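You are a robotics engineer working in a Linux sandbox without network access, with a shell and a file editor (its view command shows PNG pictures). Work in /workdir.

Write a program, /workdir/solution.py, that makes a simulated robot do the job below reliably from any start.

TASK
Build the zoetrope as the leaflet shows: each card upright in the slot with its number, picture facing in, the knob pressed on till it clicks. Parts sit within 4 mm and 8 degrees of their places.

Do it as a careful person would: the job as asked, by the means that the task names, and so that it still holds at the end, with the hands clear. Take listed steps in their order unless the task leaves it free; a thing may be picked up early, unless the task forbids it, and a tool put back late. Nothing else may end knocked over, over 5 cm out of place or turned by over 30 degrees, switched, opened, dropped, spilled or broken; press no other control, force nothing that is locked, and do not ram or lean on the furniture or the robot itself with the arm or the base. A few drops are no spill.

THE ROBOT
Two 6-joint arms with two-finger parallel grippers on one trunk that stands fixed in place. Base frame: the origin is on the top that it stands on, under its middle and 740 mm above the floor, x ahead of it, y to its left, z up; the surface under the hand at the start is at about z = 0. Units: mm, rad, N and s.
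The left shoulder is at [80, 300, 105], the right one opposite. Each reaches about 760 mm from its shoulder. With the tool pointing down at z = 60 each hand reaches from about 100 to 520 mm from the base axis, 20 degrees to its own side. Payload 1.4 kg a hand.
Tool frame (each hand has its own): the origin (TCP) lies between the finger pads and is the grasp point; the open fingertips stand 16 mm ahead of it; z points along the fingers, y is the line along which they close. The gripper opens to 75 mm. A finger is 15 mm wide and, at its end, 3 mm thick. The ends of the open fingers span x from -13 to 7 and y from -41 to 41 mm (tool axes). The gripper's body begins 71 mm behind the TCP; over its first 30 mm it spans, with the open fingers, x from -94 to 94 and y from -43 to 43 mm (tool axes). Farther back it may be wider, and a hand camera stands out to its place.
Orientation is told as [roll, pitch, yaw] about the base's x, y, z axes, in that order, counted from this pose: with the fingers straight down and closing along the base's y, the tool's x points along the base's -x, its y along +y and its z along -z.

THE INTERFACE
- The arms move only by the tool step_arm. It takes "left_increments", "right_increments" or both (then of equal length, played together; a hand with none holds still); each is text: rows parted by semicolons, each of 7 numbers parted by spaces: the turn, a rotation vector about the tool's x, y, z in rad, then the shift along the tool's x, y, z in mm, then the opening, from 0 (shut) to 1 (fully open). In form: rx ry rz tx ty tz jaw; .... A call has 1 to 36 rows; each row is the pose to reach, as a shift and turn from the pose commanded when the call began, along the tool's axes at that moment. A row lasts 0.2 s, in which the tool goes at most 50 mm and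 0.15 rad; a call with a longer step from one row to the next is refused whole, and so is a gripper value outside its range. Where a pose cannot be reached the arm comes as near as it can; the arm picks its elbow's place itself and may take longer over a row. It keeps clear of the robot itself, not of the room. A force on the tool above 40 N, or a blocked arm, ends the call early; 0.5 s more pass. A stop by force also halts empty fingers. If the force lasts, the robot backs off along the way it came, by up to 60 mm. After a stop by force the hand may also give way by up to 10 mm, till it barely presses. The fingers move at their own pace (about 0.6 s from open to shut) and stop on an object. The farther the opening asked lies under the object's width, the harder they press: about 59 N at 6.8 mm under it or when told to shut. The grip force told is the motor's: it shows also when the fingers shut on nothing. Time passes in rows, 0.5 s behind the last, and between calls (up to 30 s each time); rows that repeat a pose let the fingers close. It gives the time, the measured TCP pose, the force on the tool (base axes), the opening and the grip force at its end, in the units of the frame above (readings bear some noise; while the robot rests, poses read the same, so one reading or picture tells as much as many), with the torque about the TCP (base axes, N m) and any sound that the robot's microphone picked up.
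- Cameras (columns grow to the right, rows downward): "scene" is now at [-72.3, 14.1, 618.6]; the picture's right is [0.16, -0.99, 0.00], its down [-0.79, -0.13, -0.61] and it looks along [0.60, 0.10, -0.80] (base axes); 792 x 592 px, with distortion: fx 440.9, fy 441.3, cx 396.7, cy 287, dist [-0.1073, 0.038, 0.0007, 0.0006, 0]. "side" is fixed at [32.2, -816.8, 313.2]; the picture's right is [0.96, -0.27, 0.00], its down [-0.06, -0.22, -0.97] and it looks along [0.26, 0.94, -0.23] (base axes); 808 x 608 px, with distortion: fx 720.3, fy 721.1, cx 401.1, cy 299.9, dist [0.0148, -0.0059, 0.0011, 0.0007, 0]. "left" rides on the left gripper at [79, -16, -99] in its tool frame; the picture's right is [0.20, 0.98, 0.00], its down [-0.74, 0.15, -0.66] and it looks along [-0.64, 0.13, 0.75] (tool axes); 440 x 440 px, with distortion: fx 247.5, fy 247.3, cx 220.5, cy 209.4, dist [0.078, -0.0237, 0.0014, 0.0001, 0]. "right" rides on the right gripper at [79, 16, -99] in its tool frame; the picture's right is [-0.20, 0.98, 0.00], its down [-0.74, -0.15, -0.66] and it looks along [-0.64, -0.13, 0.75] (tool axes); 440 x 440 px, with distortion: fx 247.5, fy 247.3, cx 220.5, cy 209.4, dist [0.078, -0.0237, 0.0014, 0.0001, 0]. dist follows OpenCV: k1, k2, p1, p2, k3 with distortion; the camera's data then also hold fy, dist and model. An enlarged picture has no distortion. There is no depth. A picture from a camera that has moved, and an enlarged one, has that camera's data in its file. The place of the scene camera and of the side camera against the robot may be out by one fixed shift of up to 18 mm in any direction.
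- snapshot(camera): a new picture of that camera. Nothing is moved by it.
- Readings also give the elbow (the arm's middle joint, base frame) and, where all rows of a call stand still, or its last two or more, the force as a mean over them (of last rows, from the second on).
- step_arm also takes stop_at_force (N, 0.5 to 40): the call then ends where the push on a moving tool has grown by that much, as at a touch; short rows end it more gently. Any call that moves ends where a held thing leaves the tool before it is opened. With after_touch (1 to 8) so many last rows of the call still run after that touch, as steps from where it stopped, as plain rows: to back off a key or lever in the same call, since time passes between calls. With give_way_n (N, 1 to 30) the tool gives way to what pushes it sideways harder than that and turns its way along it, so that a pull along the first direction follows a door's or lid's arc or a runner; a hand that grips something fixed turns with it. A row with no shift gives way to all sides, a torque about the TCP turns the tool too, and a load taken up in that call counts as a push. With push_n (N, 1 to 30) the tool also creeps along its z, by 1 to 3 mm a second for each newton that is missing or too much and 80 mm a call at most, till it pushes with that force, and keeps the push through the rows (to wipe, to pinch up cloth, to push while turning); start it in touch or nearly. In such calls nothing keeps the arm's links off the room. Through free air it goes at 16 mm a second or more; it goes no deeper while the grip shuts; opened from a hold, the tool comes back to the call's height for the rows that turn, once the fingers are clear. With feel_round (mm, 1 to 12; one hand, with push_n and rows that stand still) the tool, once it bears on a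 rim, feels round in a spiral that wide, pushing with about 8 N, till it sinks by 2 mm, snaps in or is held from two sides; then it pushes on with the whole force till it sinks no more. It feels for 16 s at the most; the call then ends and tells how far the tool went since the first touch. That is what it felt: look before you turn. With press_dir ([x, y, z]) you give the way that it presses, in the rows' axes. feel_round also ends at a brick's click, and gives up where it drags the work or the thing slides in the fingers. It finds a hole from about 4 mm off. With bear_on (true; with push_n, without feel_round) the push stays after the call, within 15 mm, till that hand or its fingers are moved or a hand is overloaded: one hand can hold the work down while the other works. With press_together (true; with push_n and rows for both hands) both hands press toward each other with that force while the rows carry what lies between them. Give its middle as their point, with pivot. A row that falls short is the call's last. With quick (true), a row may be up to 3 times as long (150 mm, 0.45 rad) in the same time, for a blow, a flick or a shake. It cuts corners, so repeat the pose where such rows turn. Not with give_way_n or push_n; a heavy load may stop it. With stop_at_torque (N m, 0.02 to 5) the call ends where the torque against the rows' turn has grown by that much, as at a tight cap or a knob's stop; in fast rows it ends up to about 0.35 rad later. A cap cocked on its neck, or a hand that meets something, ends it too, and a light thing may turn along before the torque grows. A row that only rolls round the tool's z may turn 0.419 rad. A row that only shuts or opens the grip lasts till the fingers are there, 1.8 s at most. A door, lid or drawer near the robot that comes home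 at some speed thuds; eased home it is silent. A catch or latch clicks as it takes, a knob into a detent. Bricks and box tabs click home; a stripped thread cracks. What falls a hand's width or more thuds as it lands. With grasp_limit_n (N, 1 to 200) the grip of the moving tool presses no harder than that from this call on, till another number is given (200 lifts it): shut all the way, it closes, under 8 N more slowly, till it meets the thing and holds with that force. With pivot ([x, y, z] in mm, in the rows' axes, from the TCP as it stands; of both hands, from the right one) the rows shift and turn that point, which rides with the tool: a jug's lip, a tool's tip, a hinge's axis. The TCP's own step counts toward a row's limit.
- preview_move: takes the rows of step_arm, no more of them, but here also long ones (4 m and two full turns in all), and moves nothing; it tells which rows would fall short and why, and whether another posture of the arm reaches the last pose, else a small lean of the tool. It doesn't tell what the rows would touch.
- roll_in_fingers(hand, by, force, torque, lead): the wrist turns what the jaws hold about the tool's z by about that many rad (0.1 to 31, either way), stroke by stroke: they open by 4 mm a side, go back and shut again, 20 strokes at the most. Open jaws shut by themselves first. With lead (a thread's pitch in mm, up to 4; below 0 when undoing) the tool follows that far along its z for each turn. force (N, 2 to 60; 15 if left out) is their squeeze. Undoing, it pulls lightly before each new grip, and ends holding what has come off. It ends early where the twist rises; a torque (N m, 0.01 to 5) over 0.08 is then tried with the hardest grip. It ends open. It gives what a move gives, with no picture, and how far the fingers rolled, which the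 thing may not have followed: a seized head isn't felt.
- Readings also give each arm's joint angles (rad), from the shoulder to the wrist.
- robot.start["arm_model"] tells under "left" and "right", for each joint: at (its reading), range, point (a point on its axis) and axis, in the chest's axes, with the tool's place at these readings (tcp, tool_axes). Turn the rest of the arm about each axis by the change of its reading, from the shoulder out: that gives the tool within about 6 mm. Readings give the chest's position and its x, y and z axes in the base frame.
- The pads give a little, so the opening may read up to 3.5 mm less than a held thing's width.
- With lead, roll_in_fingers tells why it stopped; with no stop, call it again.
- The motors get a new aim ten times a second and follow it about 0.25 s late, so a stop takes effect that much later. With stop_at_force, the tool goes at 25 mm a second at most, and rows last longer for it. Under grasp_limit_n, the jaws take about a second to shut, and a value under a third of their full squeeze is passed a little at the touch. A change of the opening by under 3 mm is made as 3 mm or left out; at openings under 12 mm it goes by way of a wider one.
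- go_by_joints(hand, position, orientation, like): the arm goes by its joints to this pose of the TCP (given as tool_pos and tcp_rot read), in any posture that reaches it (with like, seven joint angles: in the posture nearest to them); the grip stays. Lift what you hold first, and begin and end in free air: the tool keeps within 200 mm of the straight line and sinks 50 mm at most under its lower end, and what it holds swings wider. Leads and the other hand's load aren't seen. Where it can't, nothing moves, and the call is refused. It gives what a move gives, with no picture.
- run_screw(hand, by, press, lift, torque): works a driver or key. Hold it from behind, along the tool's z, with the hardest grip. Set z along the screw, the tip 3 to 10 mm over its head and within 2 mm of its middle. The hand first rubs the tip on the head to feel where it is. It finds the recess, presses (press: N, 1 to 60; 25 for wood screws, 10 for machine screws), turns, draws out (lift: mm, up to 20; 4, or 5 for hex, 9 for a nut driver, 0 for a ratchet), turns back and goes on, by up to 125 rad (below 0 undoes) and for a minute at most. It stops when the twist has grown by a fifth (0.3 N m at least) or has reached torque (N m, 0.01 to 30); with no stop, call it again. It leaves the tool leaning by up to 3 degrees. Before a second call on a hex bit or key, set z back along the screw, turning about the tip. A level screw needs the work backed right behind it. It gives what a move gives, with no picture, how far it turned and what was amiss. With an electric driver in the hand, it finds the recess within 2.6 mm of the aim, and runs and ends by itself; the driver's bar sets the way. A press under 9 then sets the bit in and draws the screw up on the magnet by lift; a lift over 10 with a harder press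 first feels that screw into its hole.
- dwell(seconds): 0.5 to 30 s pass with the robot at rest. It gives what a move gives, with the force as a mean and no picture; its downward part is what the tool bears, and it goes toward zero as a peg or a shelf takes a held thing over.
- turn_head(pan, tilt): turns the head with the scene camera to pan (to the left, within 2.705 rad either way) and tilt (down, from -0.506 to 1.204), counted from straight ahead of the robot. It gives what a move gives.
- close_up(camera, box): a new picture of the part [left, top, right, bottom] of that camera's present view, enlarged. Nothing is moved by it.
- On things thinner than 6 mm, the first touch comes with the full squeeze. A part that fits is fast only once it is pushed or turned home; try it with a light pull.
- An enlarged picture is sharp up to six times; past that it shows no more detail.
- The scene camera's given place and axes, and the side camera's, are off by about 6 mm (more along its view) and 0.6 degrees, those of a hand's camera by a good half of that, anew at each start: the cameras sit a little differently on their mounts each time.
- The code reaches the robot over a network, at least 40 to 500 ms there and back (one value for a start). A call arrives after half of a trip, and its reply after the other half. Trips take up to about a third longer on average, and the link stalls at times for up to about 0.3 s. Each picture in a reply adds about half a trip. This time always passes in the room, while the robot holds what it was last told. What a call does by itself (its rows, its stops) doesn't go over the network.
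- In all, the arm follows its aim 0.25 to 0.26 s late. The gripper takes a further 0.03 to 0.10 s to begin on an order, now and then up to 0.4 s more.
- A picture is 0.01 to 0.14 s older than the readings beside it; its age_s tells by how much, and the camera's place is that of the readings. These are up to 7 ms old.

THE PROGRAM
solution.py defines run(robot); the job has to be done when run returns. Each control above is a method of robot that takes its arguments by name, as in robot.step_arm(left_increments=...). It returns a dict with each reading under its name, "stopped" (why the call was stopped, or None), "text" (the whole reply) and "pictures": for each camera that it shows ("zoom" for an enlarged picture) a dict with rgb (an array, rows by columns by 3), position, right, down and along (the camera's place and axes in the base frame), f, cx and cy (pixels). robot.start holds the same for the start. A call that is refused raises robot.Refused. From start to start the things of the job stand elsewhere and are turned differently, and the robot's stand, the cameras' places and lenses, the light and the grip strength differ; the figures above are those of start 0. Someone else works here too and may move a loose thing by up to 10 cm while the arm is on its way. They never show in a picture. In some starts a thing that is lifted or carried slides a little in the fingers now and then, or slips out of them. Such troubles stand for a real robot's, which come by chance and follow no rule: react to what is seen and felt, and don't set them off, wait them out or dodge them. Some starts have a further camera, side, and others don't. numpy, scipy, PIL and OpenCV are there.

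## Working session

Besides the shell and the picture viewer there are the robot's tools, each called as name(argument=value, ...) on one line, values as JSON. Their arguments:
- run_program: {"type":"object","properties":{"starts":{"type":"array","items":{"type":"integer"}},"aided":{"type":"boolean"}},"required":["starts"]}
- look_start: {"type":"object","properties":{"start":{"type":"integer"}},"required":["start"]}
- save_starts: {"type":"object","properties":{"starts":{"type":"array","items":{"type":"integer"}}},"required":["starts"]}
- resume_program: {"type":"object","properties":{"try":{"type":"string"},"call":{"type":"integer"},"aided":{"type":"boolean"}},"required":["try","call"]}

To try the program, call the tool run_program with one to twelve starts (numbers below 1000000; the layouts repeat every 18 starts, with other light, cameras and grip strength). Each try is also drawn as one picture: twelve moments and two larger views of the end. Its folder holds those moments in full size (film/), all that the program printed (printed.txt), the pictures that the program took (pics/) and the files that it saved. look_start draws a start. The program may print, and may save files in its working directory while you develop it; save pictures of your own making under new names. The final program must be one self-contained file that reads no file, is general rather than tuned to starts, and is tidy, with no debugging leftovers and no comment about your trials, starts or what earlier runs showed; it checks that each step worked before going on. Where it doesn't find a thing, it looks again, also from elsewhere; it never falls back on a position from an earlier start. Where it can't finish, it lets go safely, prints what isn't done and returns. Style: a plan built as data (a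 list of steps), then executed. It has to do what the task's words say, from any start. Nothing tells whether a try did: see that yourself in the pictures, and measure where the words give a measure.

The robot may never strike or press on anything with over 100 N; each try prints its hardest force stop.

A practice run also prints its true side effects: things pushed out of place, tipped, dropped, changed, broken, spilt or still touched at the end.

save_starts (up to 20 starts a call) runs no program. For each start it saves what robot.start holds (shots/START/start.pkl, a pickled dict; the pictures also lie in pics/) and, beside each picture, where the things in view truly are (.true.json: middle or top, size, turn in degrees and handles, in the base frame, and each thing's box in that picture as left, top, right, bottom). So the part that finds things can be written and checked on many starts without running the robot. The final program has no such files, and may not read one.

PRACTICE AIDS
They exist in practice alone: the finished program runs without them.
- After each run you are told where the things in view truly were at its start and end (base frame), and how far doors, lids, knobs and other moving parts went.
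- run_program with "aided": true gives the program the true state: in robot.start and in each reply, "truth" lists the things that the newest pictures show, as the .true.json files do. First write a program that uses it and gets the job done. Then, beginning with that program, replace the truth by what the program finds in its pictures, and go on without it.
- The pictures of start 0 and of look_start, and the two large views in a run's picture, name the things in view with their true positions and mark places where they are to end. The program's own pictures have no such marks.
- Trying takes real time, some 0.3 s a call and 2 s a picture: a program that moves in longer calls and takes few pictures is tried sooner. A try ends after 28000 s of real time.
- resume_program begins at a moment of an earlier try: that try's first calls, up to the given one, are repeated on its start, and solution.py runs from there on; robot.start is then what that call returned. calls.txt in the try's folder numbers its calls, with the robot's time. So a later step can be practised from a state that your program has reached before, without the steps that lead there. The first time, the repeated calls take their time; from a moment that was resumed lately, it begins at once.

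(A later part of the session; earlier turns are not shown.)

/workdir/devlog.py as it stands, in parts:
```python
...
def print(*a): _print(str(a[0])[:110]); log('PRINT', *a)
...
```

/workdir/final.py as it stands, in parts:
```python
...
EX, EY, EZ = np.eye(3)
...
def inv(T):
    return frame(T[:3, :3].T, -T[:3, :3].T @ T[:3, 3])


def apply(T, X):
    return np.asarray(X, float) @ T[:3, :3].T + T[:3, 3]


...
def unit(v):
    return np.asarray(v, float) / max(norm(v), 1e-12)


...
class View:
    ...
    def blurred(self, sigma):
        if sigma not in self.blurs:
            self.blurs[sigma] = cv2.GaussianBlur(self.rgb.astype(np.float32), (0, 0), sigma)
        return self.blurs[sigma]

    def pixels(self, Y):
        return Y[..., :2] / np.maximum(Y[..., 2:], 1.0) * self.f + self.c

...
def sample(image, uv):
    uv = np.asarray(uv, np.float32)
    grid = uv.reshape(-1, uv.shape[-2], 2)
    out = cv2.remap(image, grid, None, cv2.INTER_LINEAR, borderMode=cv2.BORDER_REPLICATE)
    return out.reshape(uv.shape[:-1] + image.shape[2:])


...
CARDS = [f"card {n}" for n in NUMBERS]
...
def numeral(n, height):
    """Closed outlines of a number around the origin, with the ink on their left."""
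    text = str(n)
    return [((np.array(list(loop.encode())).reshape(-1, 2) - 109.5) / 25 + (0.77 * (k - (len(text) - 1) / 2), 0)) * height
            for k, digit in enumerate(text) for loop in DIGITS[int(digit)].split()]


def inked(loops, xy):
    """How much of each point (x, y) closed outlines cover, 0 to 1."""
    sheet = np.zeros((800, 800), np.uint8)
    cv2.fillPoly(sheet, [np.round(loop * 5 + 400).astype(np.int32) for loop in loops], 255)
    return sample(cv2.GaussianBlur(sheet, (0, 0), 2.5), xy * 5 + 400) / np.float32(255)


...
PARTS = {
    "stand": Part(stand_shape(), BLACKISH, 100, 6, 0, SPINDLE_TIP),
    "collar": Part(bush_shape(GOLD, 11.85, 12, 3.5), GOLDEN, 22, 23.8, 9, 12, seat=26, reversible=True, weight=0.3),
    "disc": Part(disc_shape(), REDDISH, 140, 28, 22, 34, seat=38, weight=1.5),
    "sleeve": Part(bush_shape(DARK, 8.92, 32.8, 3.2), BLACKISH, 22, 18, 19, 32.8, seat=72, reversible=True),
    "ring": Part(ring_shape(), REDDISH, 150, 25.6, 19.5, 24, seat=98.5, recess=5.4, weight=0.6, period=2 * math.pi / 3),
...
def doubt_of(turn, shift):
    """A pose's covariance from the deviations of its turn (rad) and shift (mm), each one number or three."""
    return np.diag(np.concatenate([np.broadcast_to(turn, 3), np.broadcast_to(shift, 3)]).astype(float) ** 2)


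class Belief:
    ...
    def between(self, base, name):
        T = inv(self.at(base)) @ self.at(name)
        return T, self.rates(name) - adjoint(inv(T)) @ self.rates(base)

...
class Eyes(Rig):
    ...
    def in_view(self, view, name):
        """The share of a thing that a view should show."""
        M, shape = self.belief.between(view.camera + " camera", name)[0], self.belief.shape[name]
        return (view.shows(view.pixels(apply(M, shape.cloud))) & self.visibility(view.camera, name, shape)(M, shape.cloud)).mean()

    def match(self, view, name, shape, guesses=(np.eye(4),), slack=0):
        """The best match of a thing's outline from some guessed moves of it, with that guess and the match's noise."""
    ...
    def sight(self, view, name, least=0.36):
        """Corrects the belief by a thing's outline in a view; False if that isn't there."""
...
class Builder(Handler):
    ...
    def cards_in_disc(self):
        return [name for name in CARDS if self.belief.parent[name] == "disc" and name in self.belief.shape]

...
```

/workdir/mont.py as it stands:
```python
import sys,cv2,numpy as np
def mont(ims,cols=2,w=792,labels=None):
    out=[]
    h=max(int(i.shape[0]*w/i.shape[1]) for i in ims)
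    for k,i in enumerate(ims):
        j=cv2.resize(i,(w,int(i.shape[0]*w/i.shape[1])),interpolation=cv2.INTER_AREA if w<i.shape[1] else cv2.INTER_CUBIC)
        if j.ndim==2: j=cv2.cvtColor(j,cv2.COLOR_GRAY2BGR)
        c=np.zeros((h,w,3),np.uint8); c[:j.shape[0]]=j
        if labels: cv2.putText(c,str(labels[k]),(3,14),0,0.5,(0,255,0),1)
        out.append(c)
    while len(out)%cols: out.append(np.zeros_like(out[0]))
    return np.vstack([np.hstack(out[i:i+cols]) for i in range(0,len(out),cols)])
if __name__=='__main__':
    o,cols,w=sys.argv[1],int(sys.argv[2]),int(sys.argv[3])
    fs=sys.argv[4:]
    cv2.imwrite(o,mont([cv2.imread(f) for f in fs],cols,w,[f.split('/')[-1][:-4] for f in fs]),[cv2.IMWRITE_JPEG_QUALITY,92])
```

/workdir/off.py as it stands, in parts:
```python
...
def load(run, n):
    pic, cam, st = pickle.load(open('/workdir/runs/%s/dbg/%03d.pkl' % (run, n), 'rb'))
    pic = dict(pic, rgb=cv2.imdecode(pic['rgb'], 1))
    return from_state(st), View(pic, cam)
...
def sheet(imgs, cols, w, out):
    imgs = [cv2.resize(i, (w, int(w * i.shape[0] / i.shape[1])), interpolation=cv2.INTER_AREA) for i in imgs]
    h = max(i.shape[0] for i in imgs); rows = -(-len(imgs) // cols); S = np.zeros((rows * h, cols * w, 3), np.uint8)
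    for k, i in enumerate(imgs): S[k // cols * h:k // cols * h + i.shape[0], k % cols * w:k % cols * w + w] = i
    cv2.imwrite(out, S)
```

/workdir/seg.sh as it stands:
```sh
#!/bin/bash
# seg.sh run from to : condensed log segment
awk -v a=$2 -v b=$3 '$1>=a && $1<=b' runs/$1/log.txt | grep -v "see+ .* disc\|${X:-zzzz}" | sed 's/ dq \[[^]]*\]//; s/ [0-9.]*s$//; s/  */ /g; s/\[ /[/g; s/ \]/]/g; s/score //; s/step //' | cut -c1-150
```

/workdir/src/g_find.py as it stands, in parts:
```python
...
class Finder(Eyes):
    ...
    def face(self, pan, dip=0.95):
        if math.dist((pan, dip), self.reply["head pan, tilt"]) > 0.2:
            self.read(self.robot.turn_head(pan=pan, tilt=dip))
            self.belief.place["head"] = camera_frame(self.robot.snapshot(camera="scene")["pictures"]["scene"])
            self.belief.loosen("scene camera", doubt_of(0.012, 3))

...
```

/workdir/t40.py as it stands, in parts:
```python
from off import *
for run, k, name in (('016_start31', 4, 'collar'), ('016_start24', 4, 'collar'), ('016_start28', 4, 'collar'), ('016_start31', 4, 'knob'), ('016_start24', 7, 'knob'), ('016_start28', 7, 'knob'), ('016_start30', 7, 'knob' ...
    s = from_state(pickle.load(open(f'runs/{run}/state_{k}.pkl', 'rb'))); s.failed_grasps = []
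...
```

View /workdir/v/m.png

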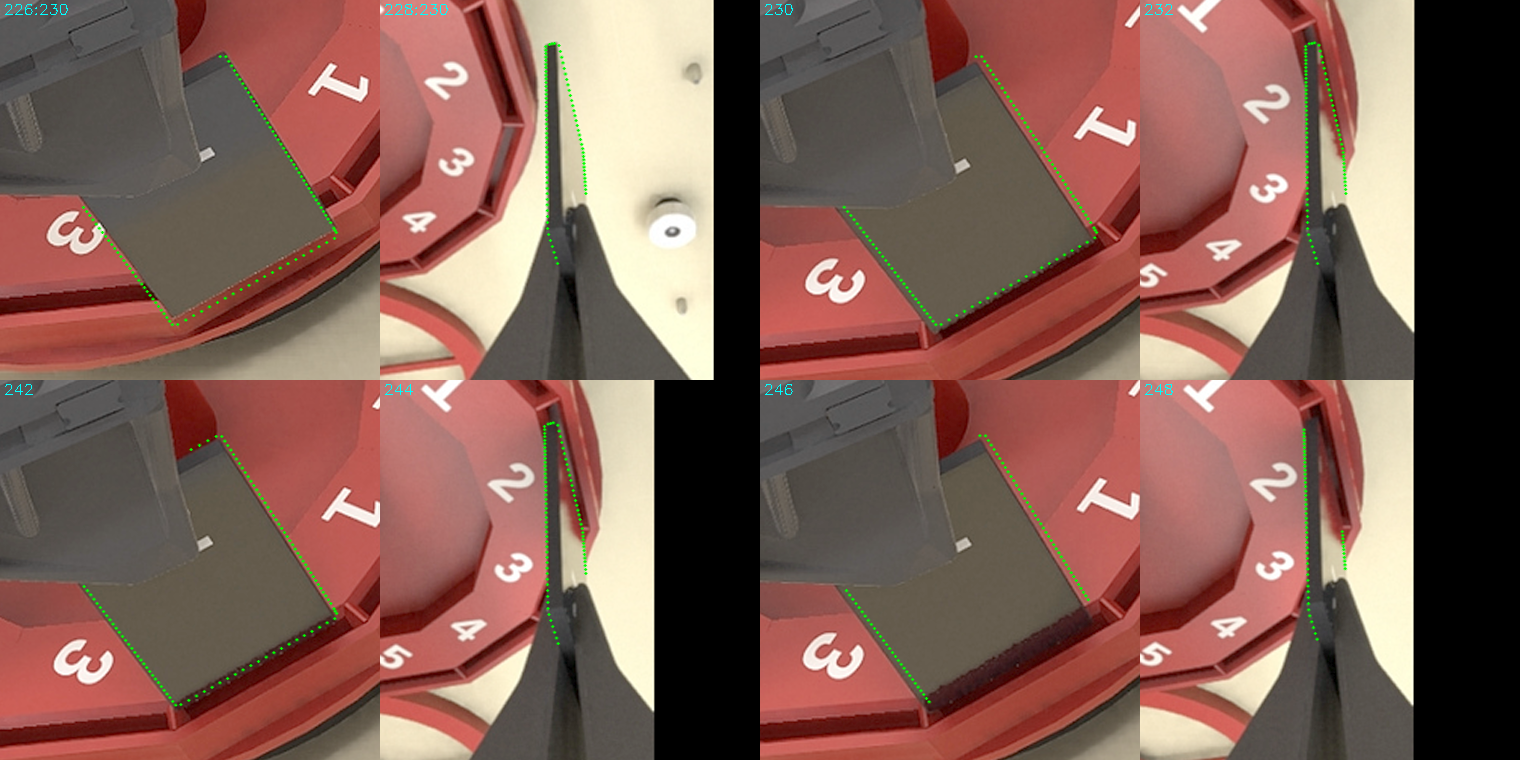

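```bash
cd /workdir && cat > t42.py <<'EOF'
from off import *
imgs = []; done = {}
y, z = np.meshgrid(np.arange(-17, 17.01, 0.2), np.arange(64, 20, -0.2))
for n in (167, 314, 356, 381, 399, 419, 458, 477, 164, 160) + tuple(range(478, 530)):
    if not os.path.exists('runs/016_start24/dbg/%03d.pkl' % n): continue
    s, v = load('016_start24', n)
    if not s.sight(v, 'disc'): continue
    for name in s.cards_in_disc():
        M = s.belief.between(v.camera + ' camera', name)[0]; e = unit(inv(M)[:3, 3] - EZ * 31)
        if abs(e[0]) > 0.4 and s.in_view(v, name) > 0.55 and (name, e[0] > 0) not in done:
            m = s.match(v, name, PARTS[name].shape, slack=doubt_of(0.05, 1))[0]
            if not m or m.score < 0.65: continue
            sg = np.sign(e[0]); face = sample(v.blurred(0.8), v.pixels(apply(m.M, np.stack([0 * y + 1.5 * sg, y * sg, z], -1))))
            best = (0,)
            for h in np.arange(10, 20, 0.3):
                yy, zz = np.meshgrid(np.arange(-14, 14.01, 0.2), np.arange(10, -10.01, -0.2))
                r = cv2.matchTemplate(sg.astype(np.float32) * face.mean(-1), inked(numeral(CARDS.index(name) + 1, h), np.stack([yy, zz], -1)), cv2.TM_CCOEFF_NORMED)
                i, j = np.unravel_index(r.argmax(), r.shape); best = max(best, (round(float(r.max()), 2), round(h, 1), round(-3 + 0.2 * j, 1), round(54 - 0.2 * i, 1)))
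            if best[0] > 0.7: done[name, e[0] > 0] = 1; print(n, v.camera, name, 'back' if sg > 0 else 'front', *best); imgs.append(face[..., ::-1].astype(np.uint8))
sheet(imgs, 10, 120, 'v/m.png')
EOF
python3 t42.py
```

```text
356 right card 4 back 0.96 16.9 0.0 48.8
356 right card 5 back 0.97 17.5 0.0 48.4
399 right card 6 back 0.97 17.5 0.0 48.6
419 right card 8 back 0.95 16.6 0.8 49.4
458 right card 3 front 0.86 13.6 -0.2 52.6
477 right card 4 front 0.86 13.6 -0.2 52.4
477 right card 9 back 0.97 17.5 -0.2 48.6
164 scene card 1 back 0.99 16.9 0.6 48.6
486 right card 10 back 0.98 15.1 0.4 48.8
486 right card 11 back 0.97 15.4 0.4 48.6
503 right card 5 front 0.88 13.6 -0.4 52.6
504 scene card 7 back 0.99 17.2 -0.4 48.4
510 scene card 2 front 0.81 13.0 -0.4 52.4
```

View /workdir/v/m.png

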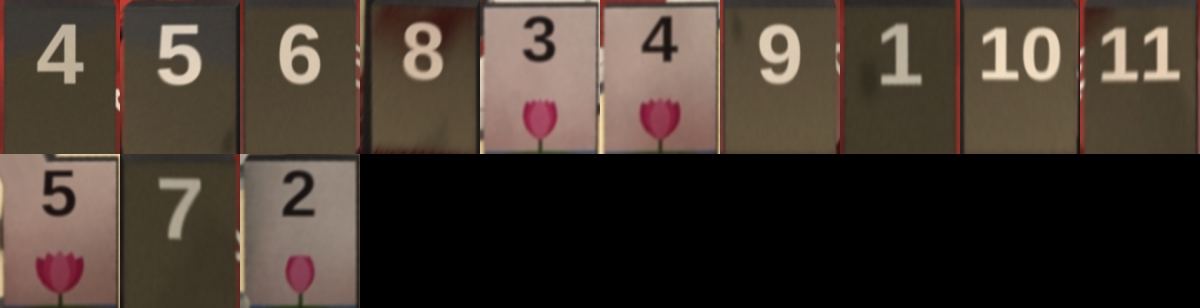

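```bash
cd /workdir && python3 ov.py 017_start10 "card 2" 380 4 274 274:277 276 275 >/dev/null; cp v/m.png v/m1.png; python3 mont.py v/m2.png 4 380 runs/017_start0/dbg/{136,140}.jpg runs/017_start1/dbg/{170,173}.jpg runs/017_start3/dbg/{179,182}.jpg runs/017_start10/dbg/{186,190}.jpg; python3 -c "
import cv2,numpy as np
cv2.imwrite('v/m.png', np.vstack([cv2.imread('v/m1.png'),cv2.imread('v/m2.png')]))"
```

```text
(no output)
```

View /workdir/v/m.png

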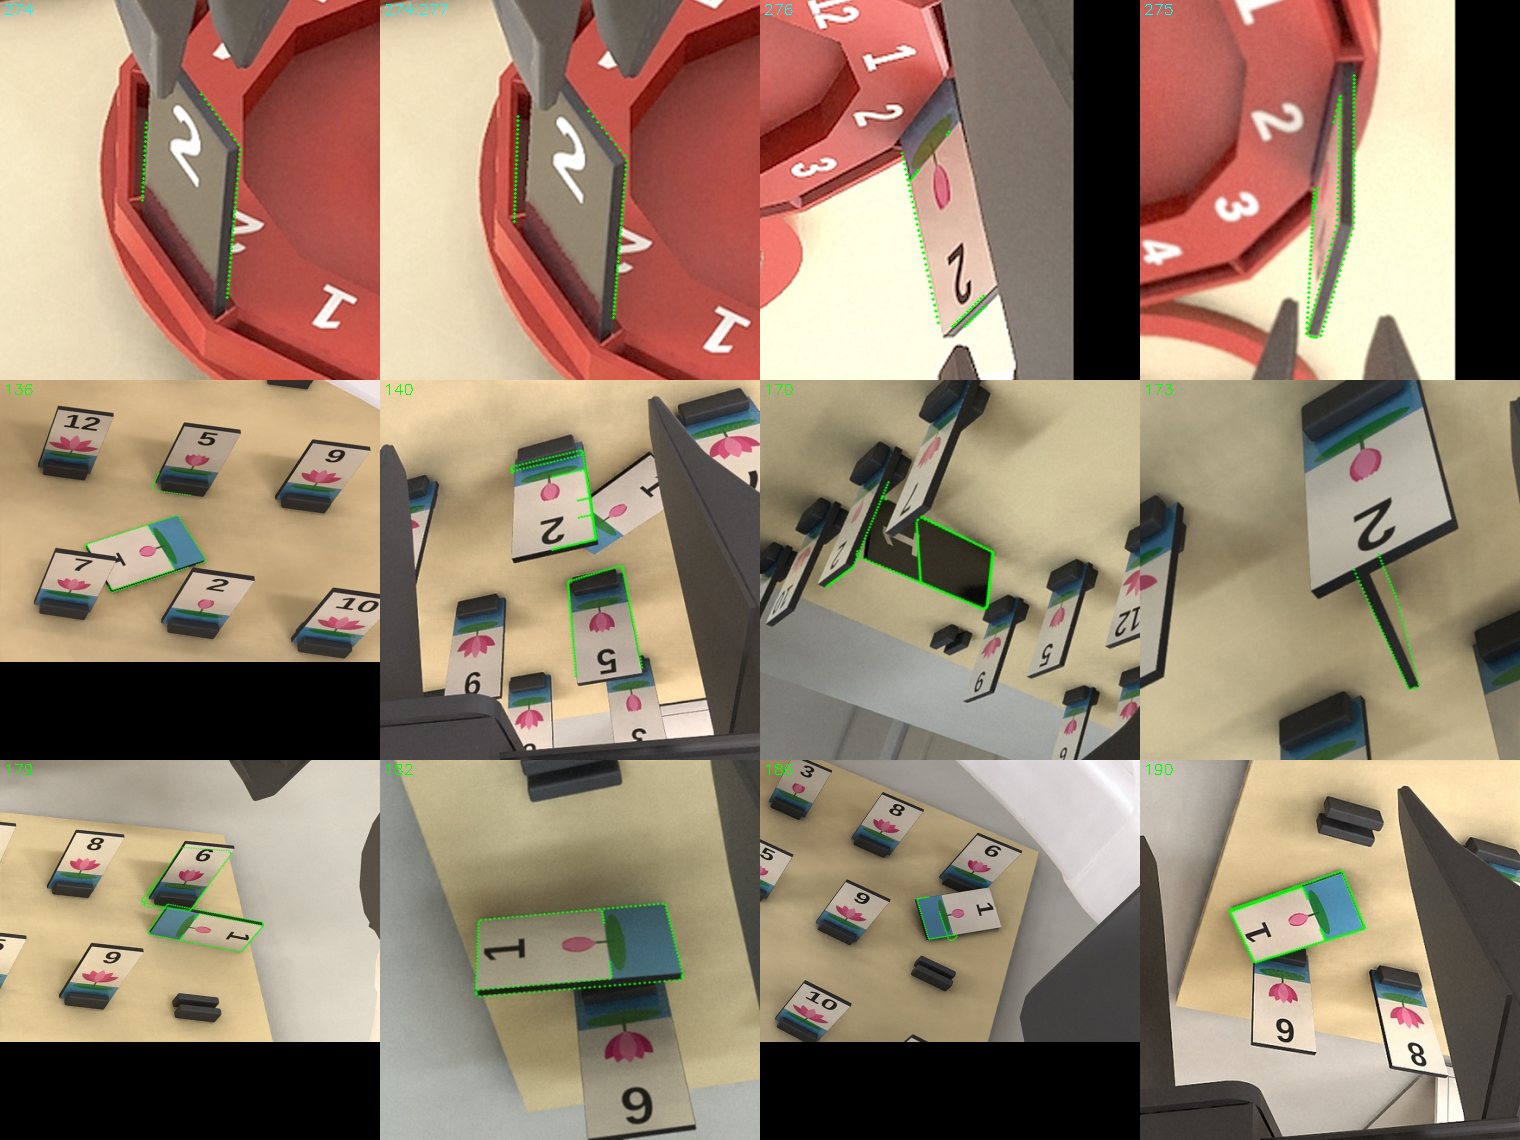

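```bash
cd /workdir && ./seg.sh 017_start3 128 137; echo; ./seg.sh 017_start3 205 208; echo; ./seg.sh 017_start3 461 490 | grep -v "see.* disc\|sleeve"; python3 mont.py v/m.png 4 380 runs/017_start3/dbg/{132,208}.jpg $(ls runs/017_start3/dbg/*.jpg | awk -F/ '{n=$NF+0} n>=462 && n<=476')
```

```text
128 see left stand 0.78/0.80 n 77 sur 0.3 [1. -0. -0.4] [0. -0.1 0.]
128 see left sleeve 0.63/0.65 n 119 sur 2.5 [1.5 -1.4 -2.6] [-0.6 -0.5 0.]
128 see+ left sleeve 0.63/0.65 n 119 sur 2.1 [1.7 -1.6 -2.7] [-0.7 -0.6 0.1]
128 rel sleeve [-0. -0.1 70.6] r[-0.2 -0.2 0.] 0.59
128 SAVED 7 real 287 sim 149 cpu 13
128 TURN -45
129 drive left by [-0.1 0.5 11.8] short [0.9 1.3 0.6] F [-0.4, 1.3, -2.2] w 42.9
130 see left disc 0.53/0.47 n 323 sur 1.0 [-2.5 -1.9 0.1] [-0.2 0.4 0.1]
130 see left sleeve 0.67/0.71 n 116 sur 6.3 [2.7 -0.2 -1.] [0.2 0.6 0.3]
130 see+ left sleeve 0.66/0.70 n 113 sur 4.0 [2.7 -0.2 -1.1] [0.3 0.8 0.1]
131 drive left by [-1. -1. -100.7] short [0.4 -0. 0.7] F [1.6, -1.2, 1.7] w 42.9
132 see left disc 0.36/0.37 n 664 sur 0.2 [-0.5 -0.3 0.4] [0.1 0.2 -0.]
132 see left sleeve 0.89/0.88 n 89 sur 0.8 [1.8 -0.4 0.6] [0.3 0.2 -0.]
132 PRINT stand card 1 in its slot: the disc can't be turned
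133 drive left by [0.8 0.6 87.9] short [-0.2 1. 0.6] F [1.1, -2.6, 0.6] w 42.9
133 TURN -45
134 drive left by [1.6 1. 15.6] short [-0.8 -0. 1.1] F [-3.2, 3.1, -2.9] w 42.9
135 see left disc 0.54/0.48 n 319 sur 1.3 [-0.2 2.2 -1.] [0.1 0.1 0.2]
135 see left sleeve 0.65/0.69 n 113 sur 4.4 [2.6 -0.1 -1.9] [0.2 0.3 -0.]
135 see+ left sleeve 0.65/0.68 n 113 sur 3.6 [2.6 -0.1 -1.9] [0.3 0.5 0.]
136 drive left by [-1.3 0.9 -101.8] short [0.2 1.1 1.] F [0.2, 0.7, 2.3] w 42.9
137 see left disc 0.36/0.37 n 665 sur 1.5 [-2.1 -1.5 0.6] [0. 0.1 -0.2]
137 see left sleeve 0.87/0.86 n 86 sur 2.0 [1.3 -0. 0.3] [0.1 0.1 -0.]

205 see left disc 0.52/0.45 n 428 sur 2.8 [1.3 -2.1 1.8] [-0.4 -0.3 -0.3]
205 see left sleeve 0.62/0.63 n 111 sur 6.2 [1.1 -2.6 -1.8] [0.5 -0.4 0.1]
205 see+ left sleeve 0.62/0.63 n 111 sur 5.4 [1.3 -2.7 -2.] [0.9 -0.6 0.3]
205 PICK card 1 right cost 8.4 lean 45 at [416.3 -301.2 25.7] q [-0.5 0.7 1.6 1.2 0.7 -0.9] to [296.3 14. 50.1] [0.7 0.2 1.8 0.8 0.7 1.1]
206 drive left by [-192.8 183.7 36.6] short [0.4 -1. 0.4] F [1.1, 0.5, 2.2] w 74.9
207 drive right by [219.1 -163.1 -150.7] short [0.9 1.6 1.1] F [-3.8, 3.6, 0.1] w 19.1
208 see right card 1 0.69/0.73 n 130 sur 1.3 [-1.5 2.7 -0.1] [-0.6 0.9 -0.2]
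208 see+ right card 1 0.87/0.71 n 130 sur 6.6 [-3.2 5.3 -2.9] [2.5 6.9 -0.6]
208 see right board 0.87/0.87 n 25 sur 2.2 [3.4 -2.8 -2.] [-0.2 -0. -0.4]
208 PRINT stand card 1 in its slot: the fingers don't get round the card 1 that way

461 drive right by [0.1 -0.2 30.] short [0.3 0.1 0.7] F [0.2, 1.0, -2.2] w 2.3
461 in hand [0.7 -3.5 -0.4] r[0.2 -0.3 -0.3]
461 MEET card 3 ('left', np.float64(11.5), '[236. -164.3 164.] r[-67.3 -36.6 -17.5]')
462 drive left by [-98.7 438.8 101.8] short [-1. -0.7 -1.6] F [1.3, -0.6, 0.3] w 74.9
463 drive right by [-232.3 -12.9 114.6] short [1.7 -0.2 -0.8] F [-0.1, -1.6, 0.8] w 2.3
464 see right card 3 nothing
464 see+ right card 3 0.69/0.64 n 29 sur 1.2 [1.2 4.5 -2.1] [3.7 1.7 1.3]
465 see scene card 3 0.96/0.97 n 72 sur 0.3 [-1.5 -4.3 -1.3] [0.5 -0. -0.4]
467 drive left by [84.2 -619. -92.8] short [-0.1 -0.1 1.6] F [1.6, -0.9, -2.6] w 17.9
468 see left card 3 0.64/0.59 n 136 sur 2.6 [0.8 -7.6 9.1] [-1. -0.4 -1.3]
468 see+ left card 3 0.63/0.58 n 137 sur 1.5 [0.7 -6.3 8.8] [-1.7 -0.5 -1.7]
468 see left board nothing
469 drive left by [7.4 -46.2 10.4] short [-0. -0.9 1.] F [-1.6, 4.7, 0.9] w 17.9
470 see left card 3 0.59/0.49 n 148 sur 1.5 [-0.6 -2. 0.8] [0.5 -0.5 0.2]
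470 see+ left card 3 0.71/0.72 n 115 sur 10.8 [1.6 -16.5 2.8] [3. -1. 2.8]
470 see left board nothing
471 drive left by [-0.9 -3. 2.] short [-0.5 -0.6 -0.9] F [0.3, 2.0, -3.4] w 17.9
472 see left card 3 0.62/0.51 n 149 sur 1.4 [-0.1 -1. 0.8] [0.5 -0.1 0.3]
472 see+ left card 3 0.68/0.53 n 129 sur 13.8 [-0.8 -14.9 6.4] [-3.2 -1.4 -1.9]
472 see left board nothing
473 grip left 0 -> 2.3 35.5
474 grip right 15.3 -> 15.2 0.1
475 drive right by [-12.1 -32.5 19.7] short [-1.8 0.4 -0.3] F [-1.7, 1.5, -2.9] w 15.2
476 drive right by [-104.3 -379. 64.9] short [-0.4 2.8 0.2] F [0.5, 2.0, -4.2] w 15.2
476 TURN -75
477 drive left by [-50.3 338.3 21.9] short [-1. -0. -0.2] F [3.0, 0.4, 2.7] w 2.3
478 drive right by [245.3 602. -71.4] short [0.6 0.5 0.7] F [-4.9, -3.3, -3.0] w 43.3
480 drive right by [0.6 3. -98.1] short [0.4 1.3 0.9] F [-1.2, -2.4, 1.1] w 43.3
482 grip right 0 -> 27.7 13.5
483 drive right by [-6.1 0.8 3.2] short [2.5 -0.4 1.2] F [-1.6, -3.4, -1.2] w 27.7
484 grip right 43 -> 42.5 0.0
486 drive right by [-0.2 0.4 85.9] short [-1.5 -0.2 -2.1] F [-2.6, -3.8, -3.0] w 42.5
488 TEXT left hand out of reach, approached as far as the arm can: row 8 (row 8: the arm would meet the other arm; short by 7.0 mm and 0.052 rad) ['st
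488 PRINT stand card 3 in its slot: the left arm stopped: out of reach
489 drive right by [0.3 -0.4 35.1] short [-0.8 1. 0.6] F [0.7, 3.7, 3.1] w 42.5
490 SAVED 10 real 1721 sim 950 cpu 281
490 PRINT put down what the hands hold: the left arm can't reach
490 PRINT put down what the hands hold: the left arm can't reach
490 PRINT put down what the hands hold: the left arm can't reach
490 PRINT put down what the hands hold: the left arm can't reach
```

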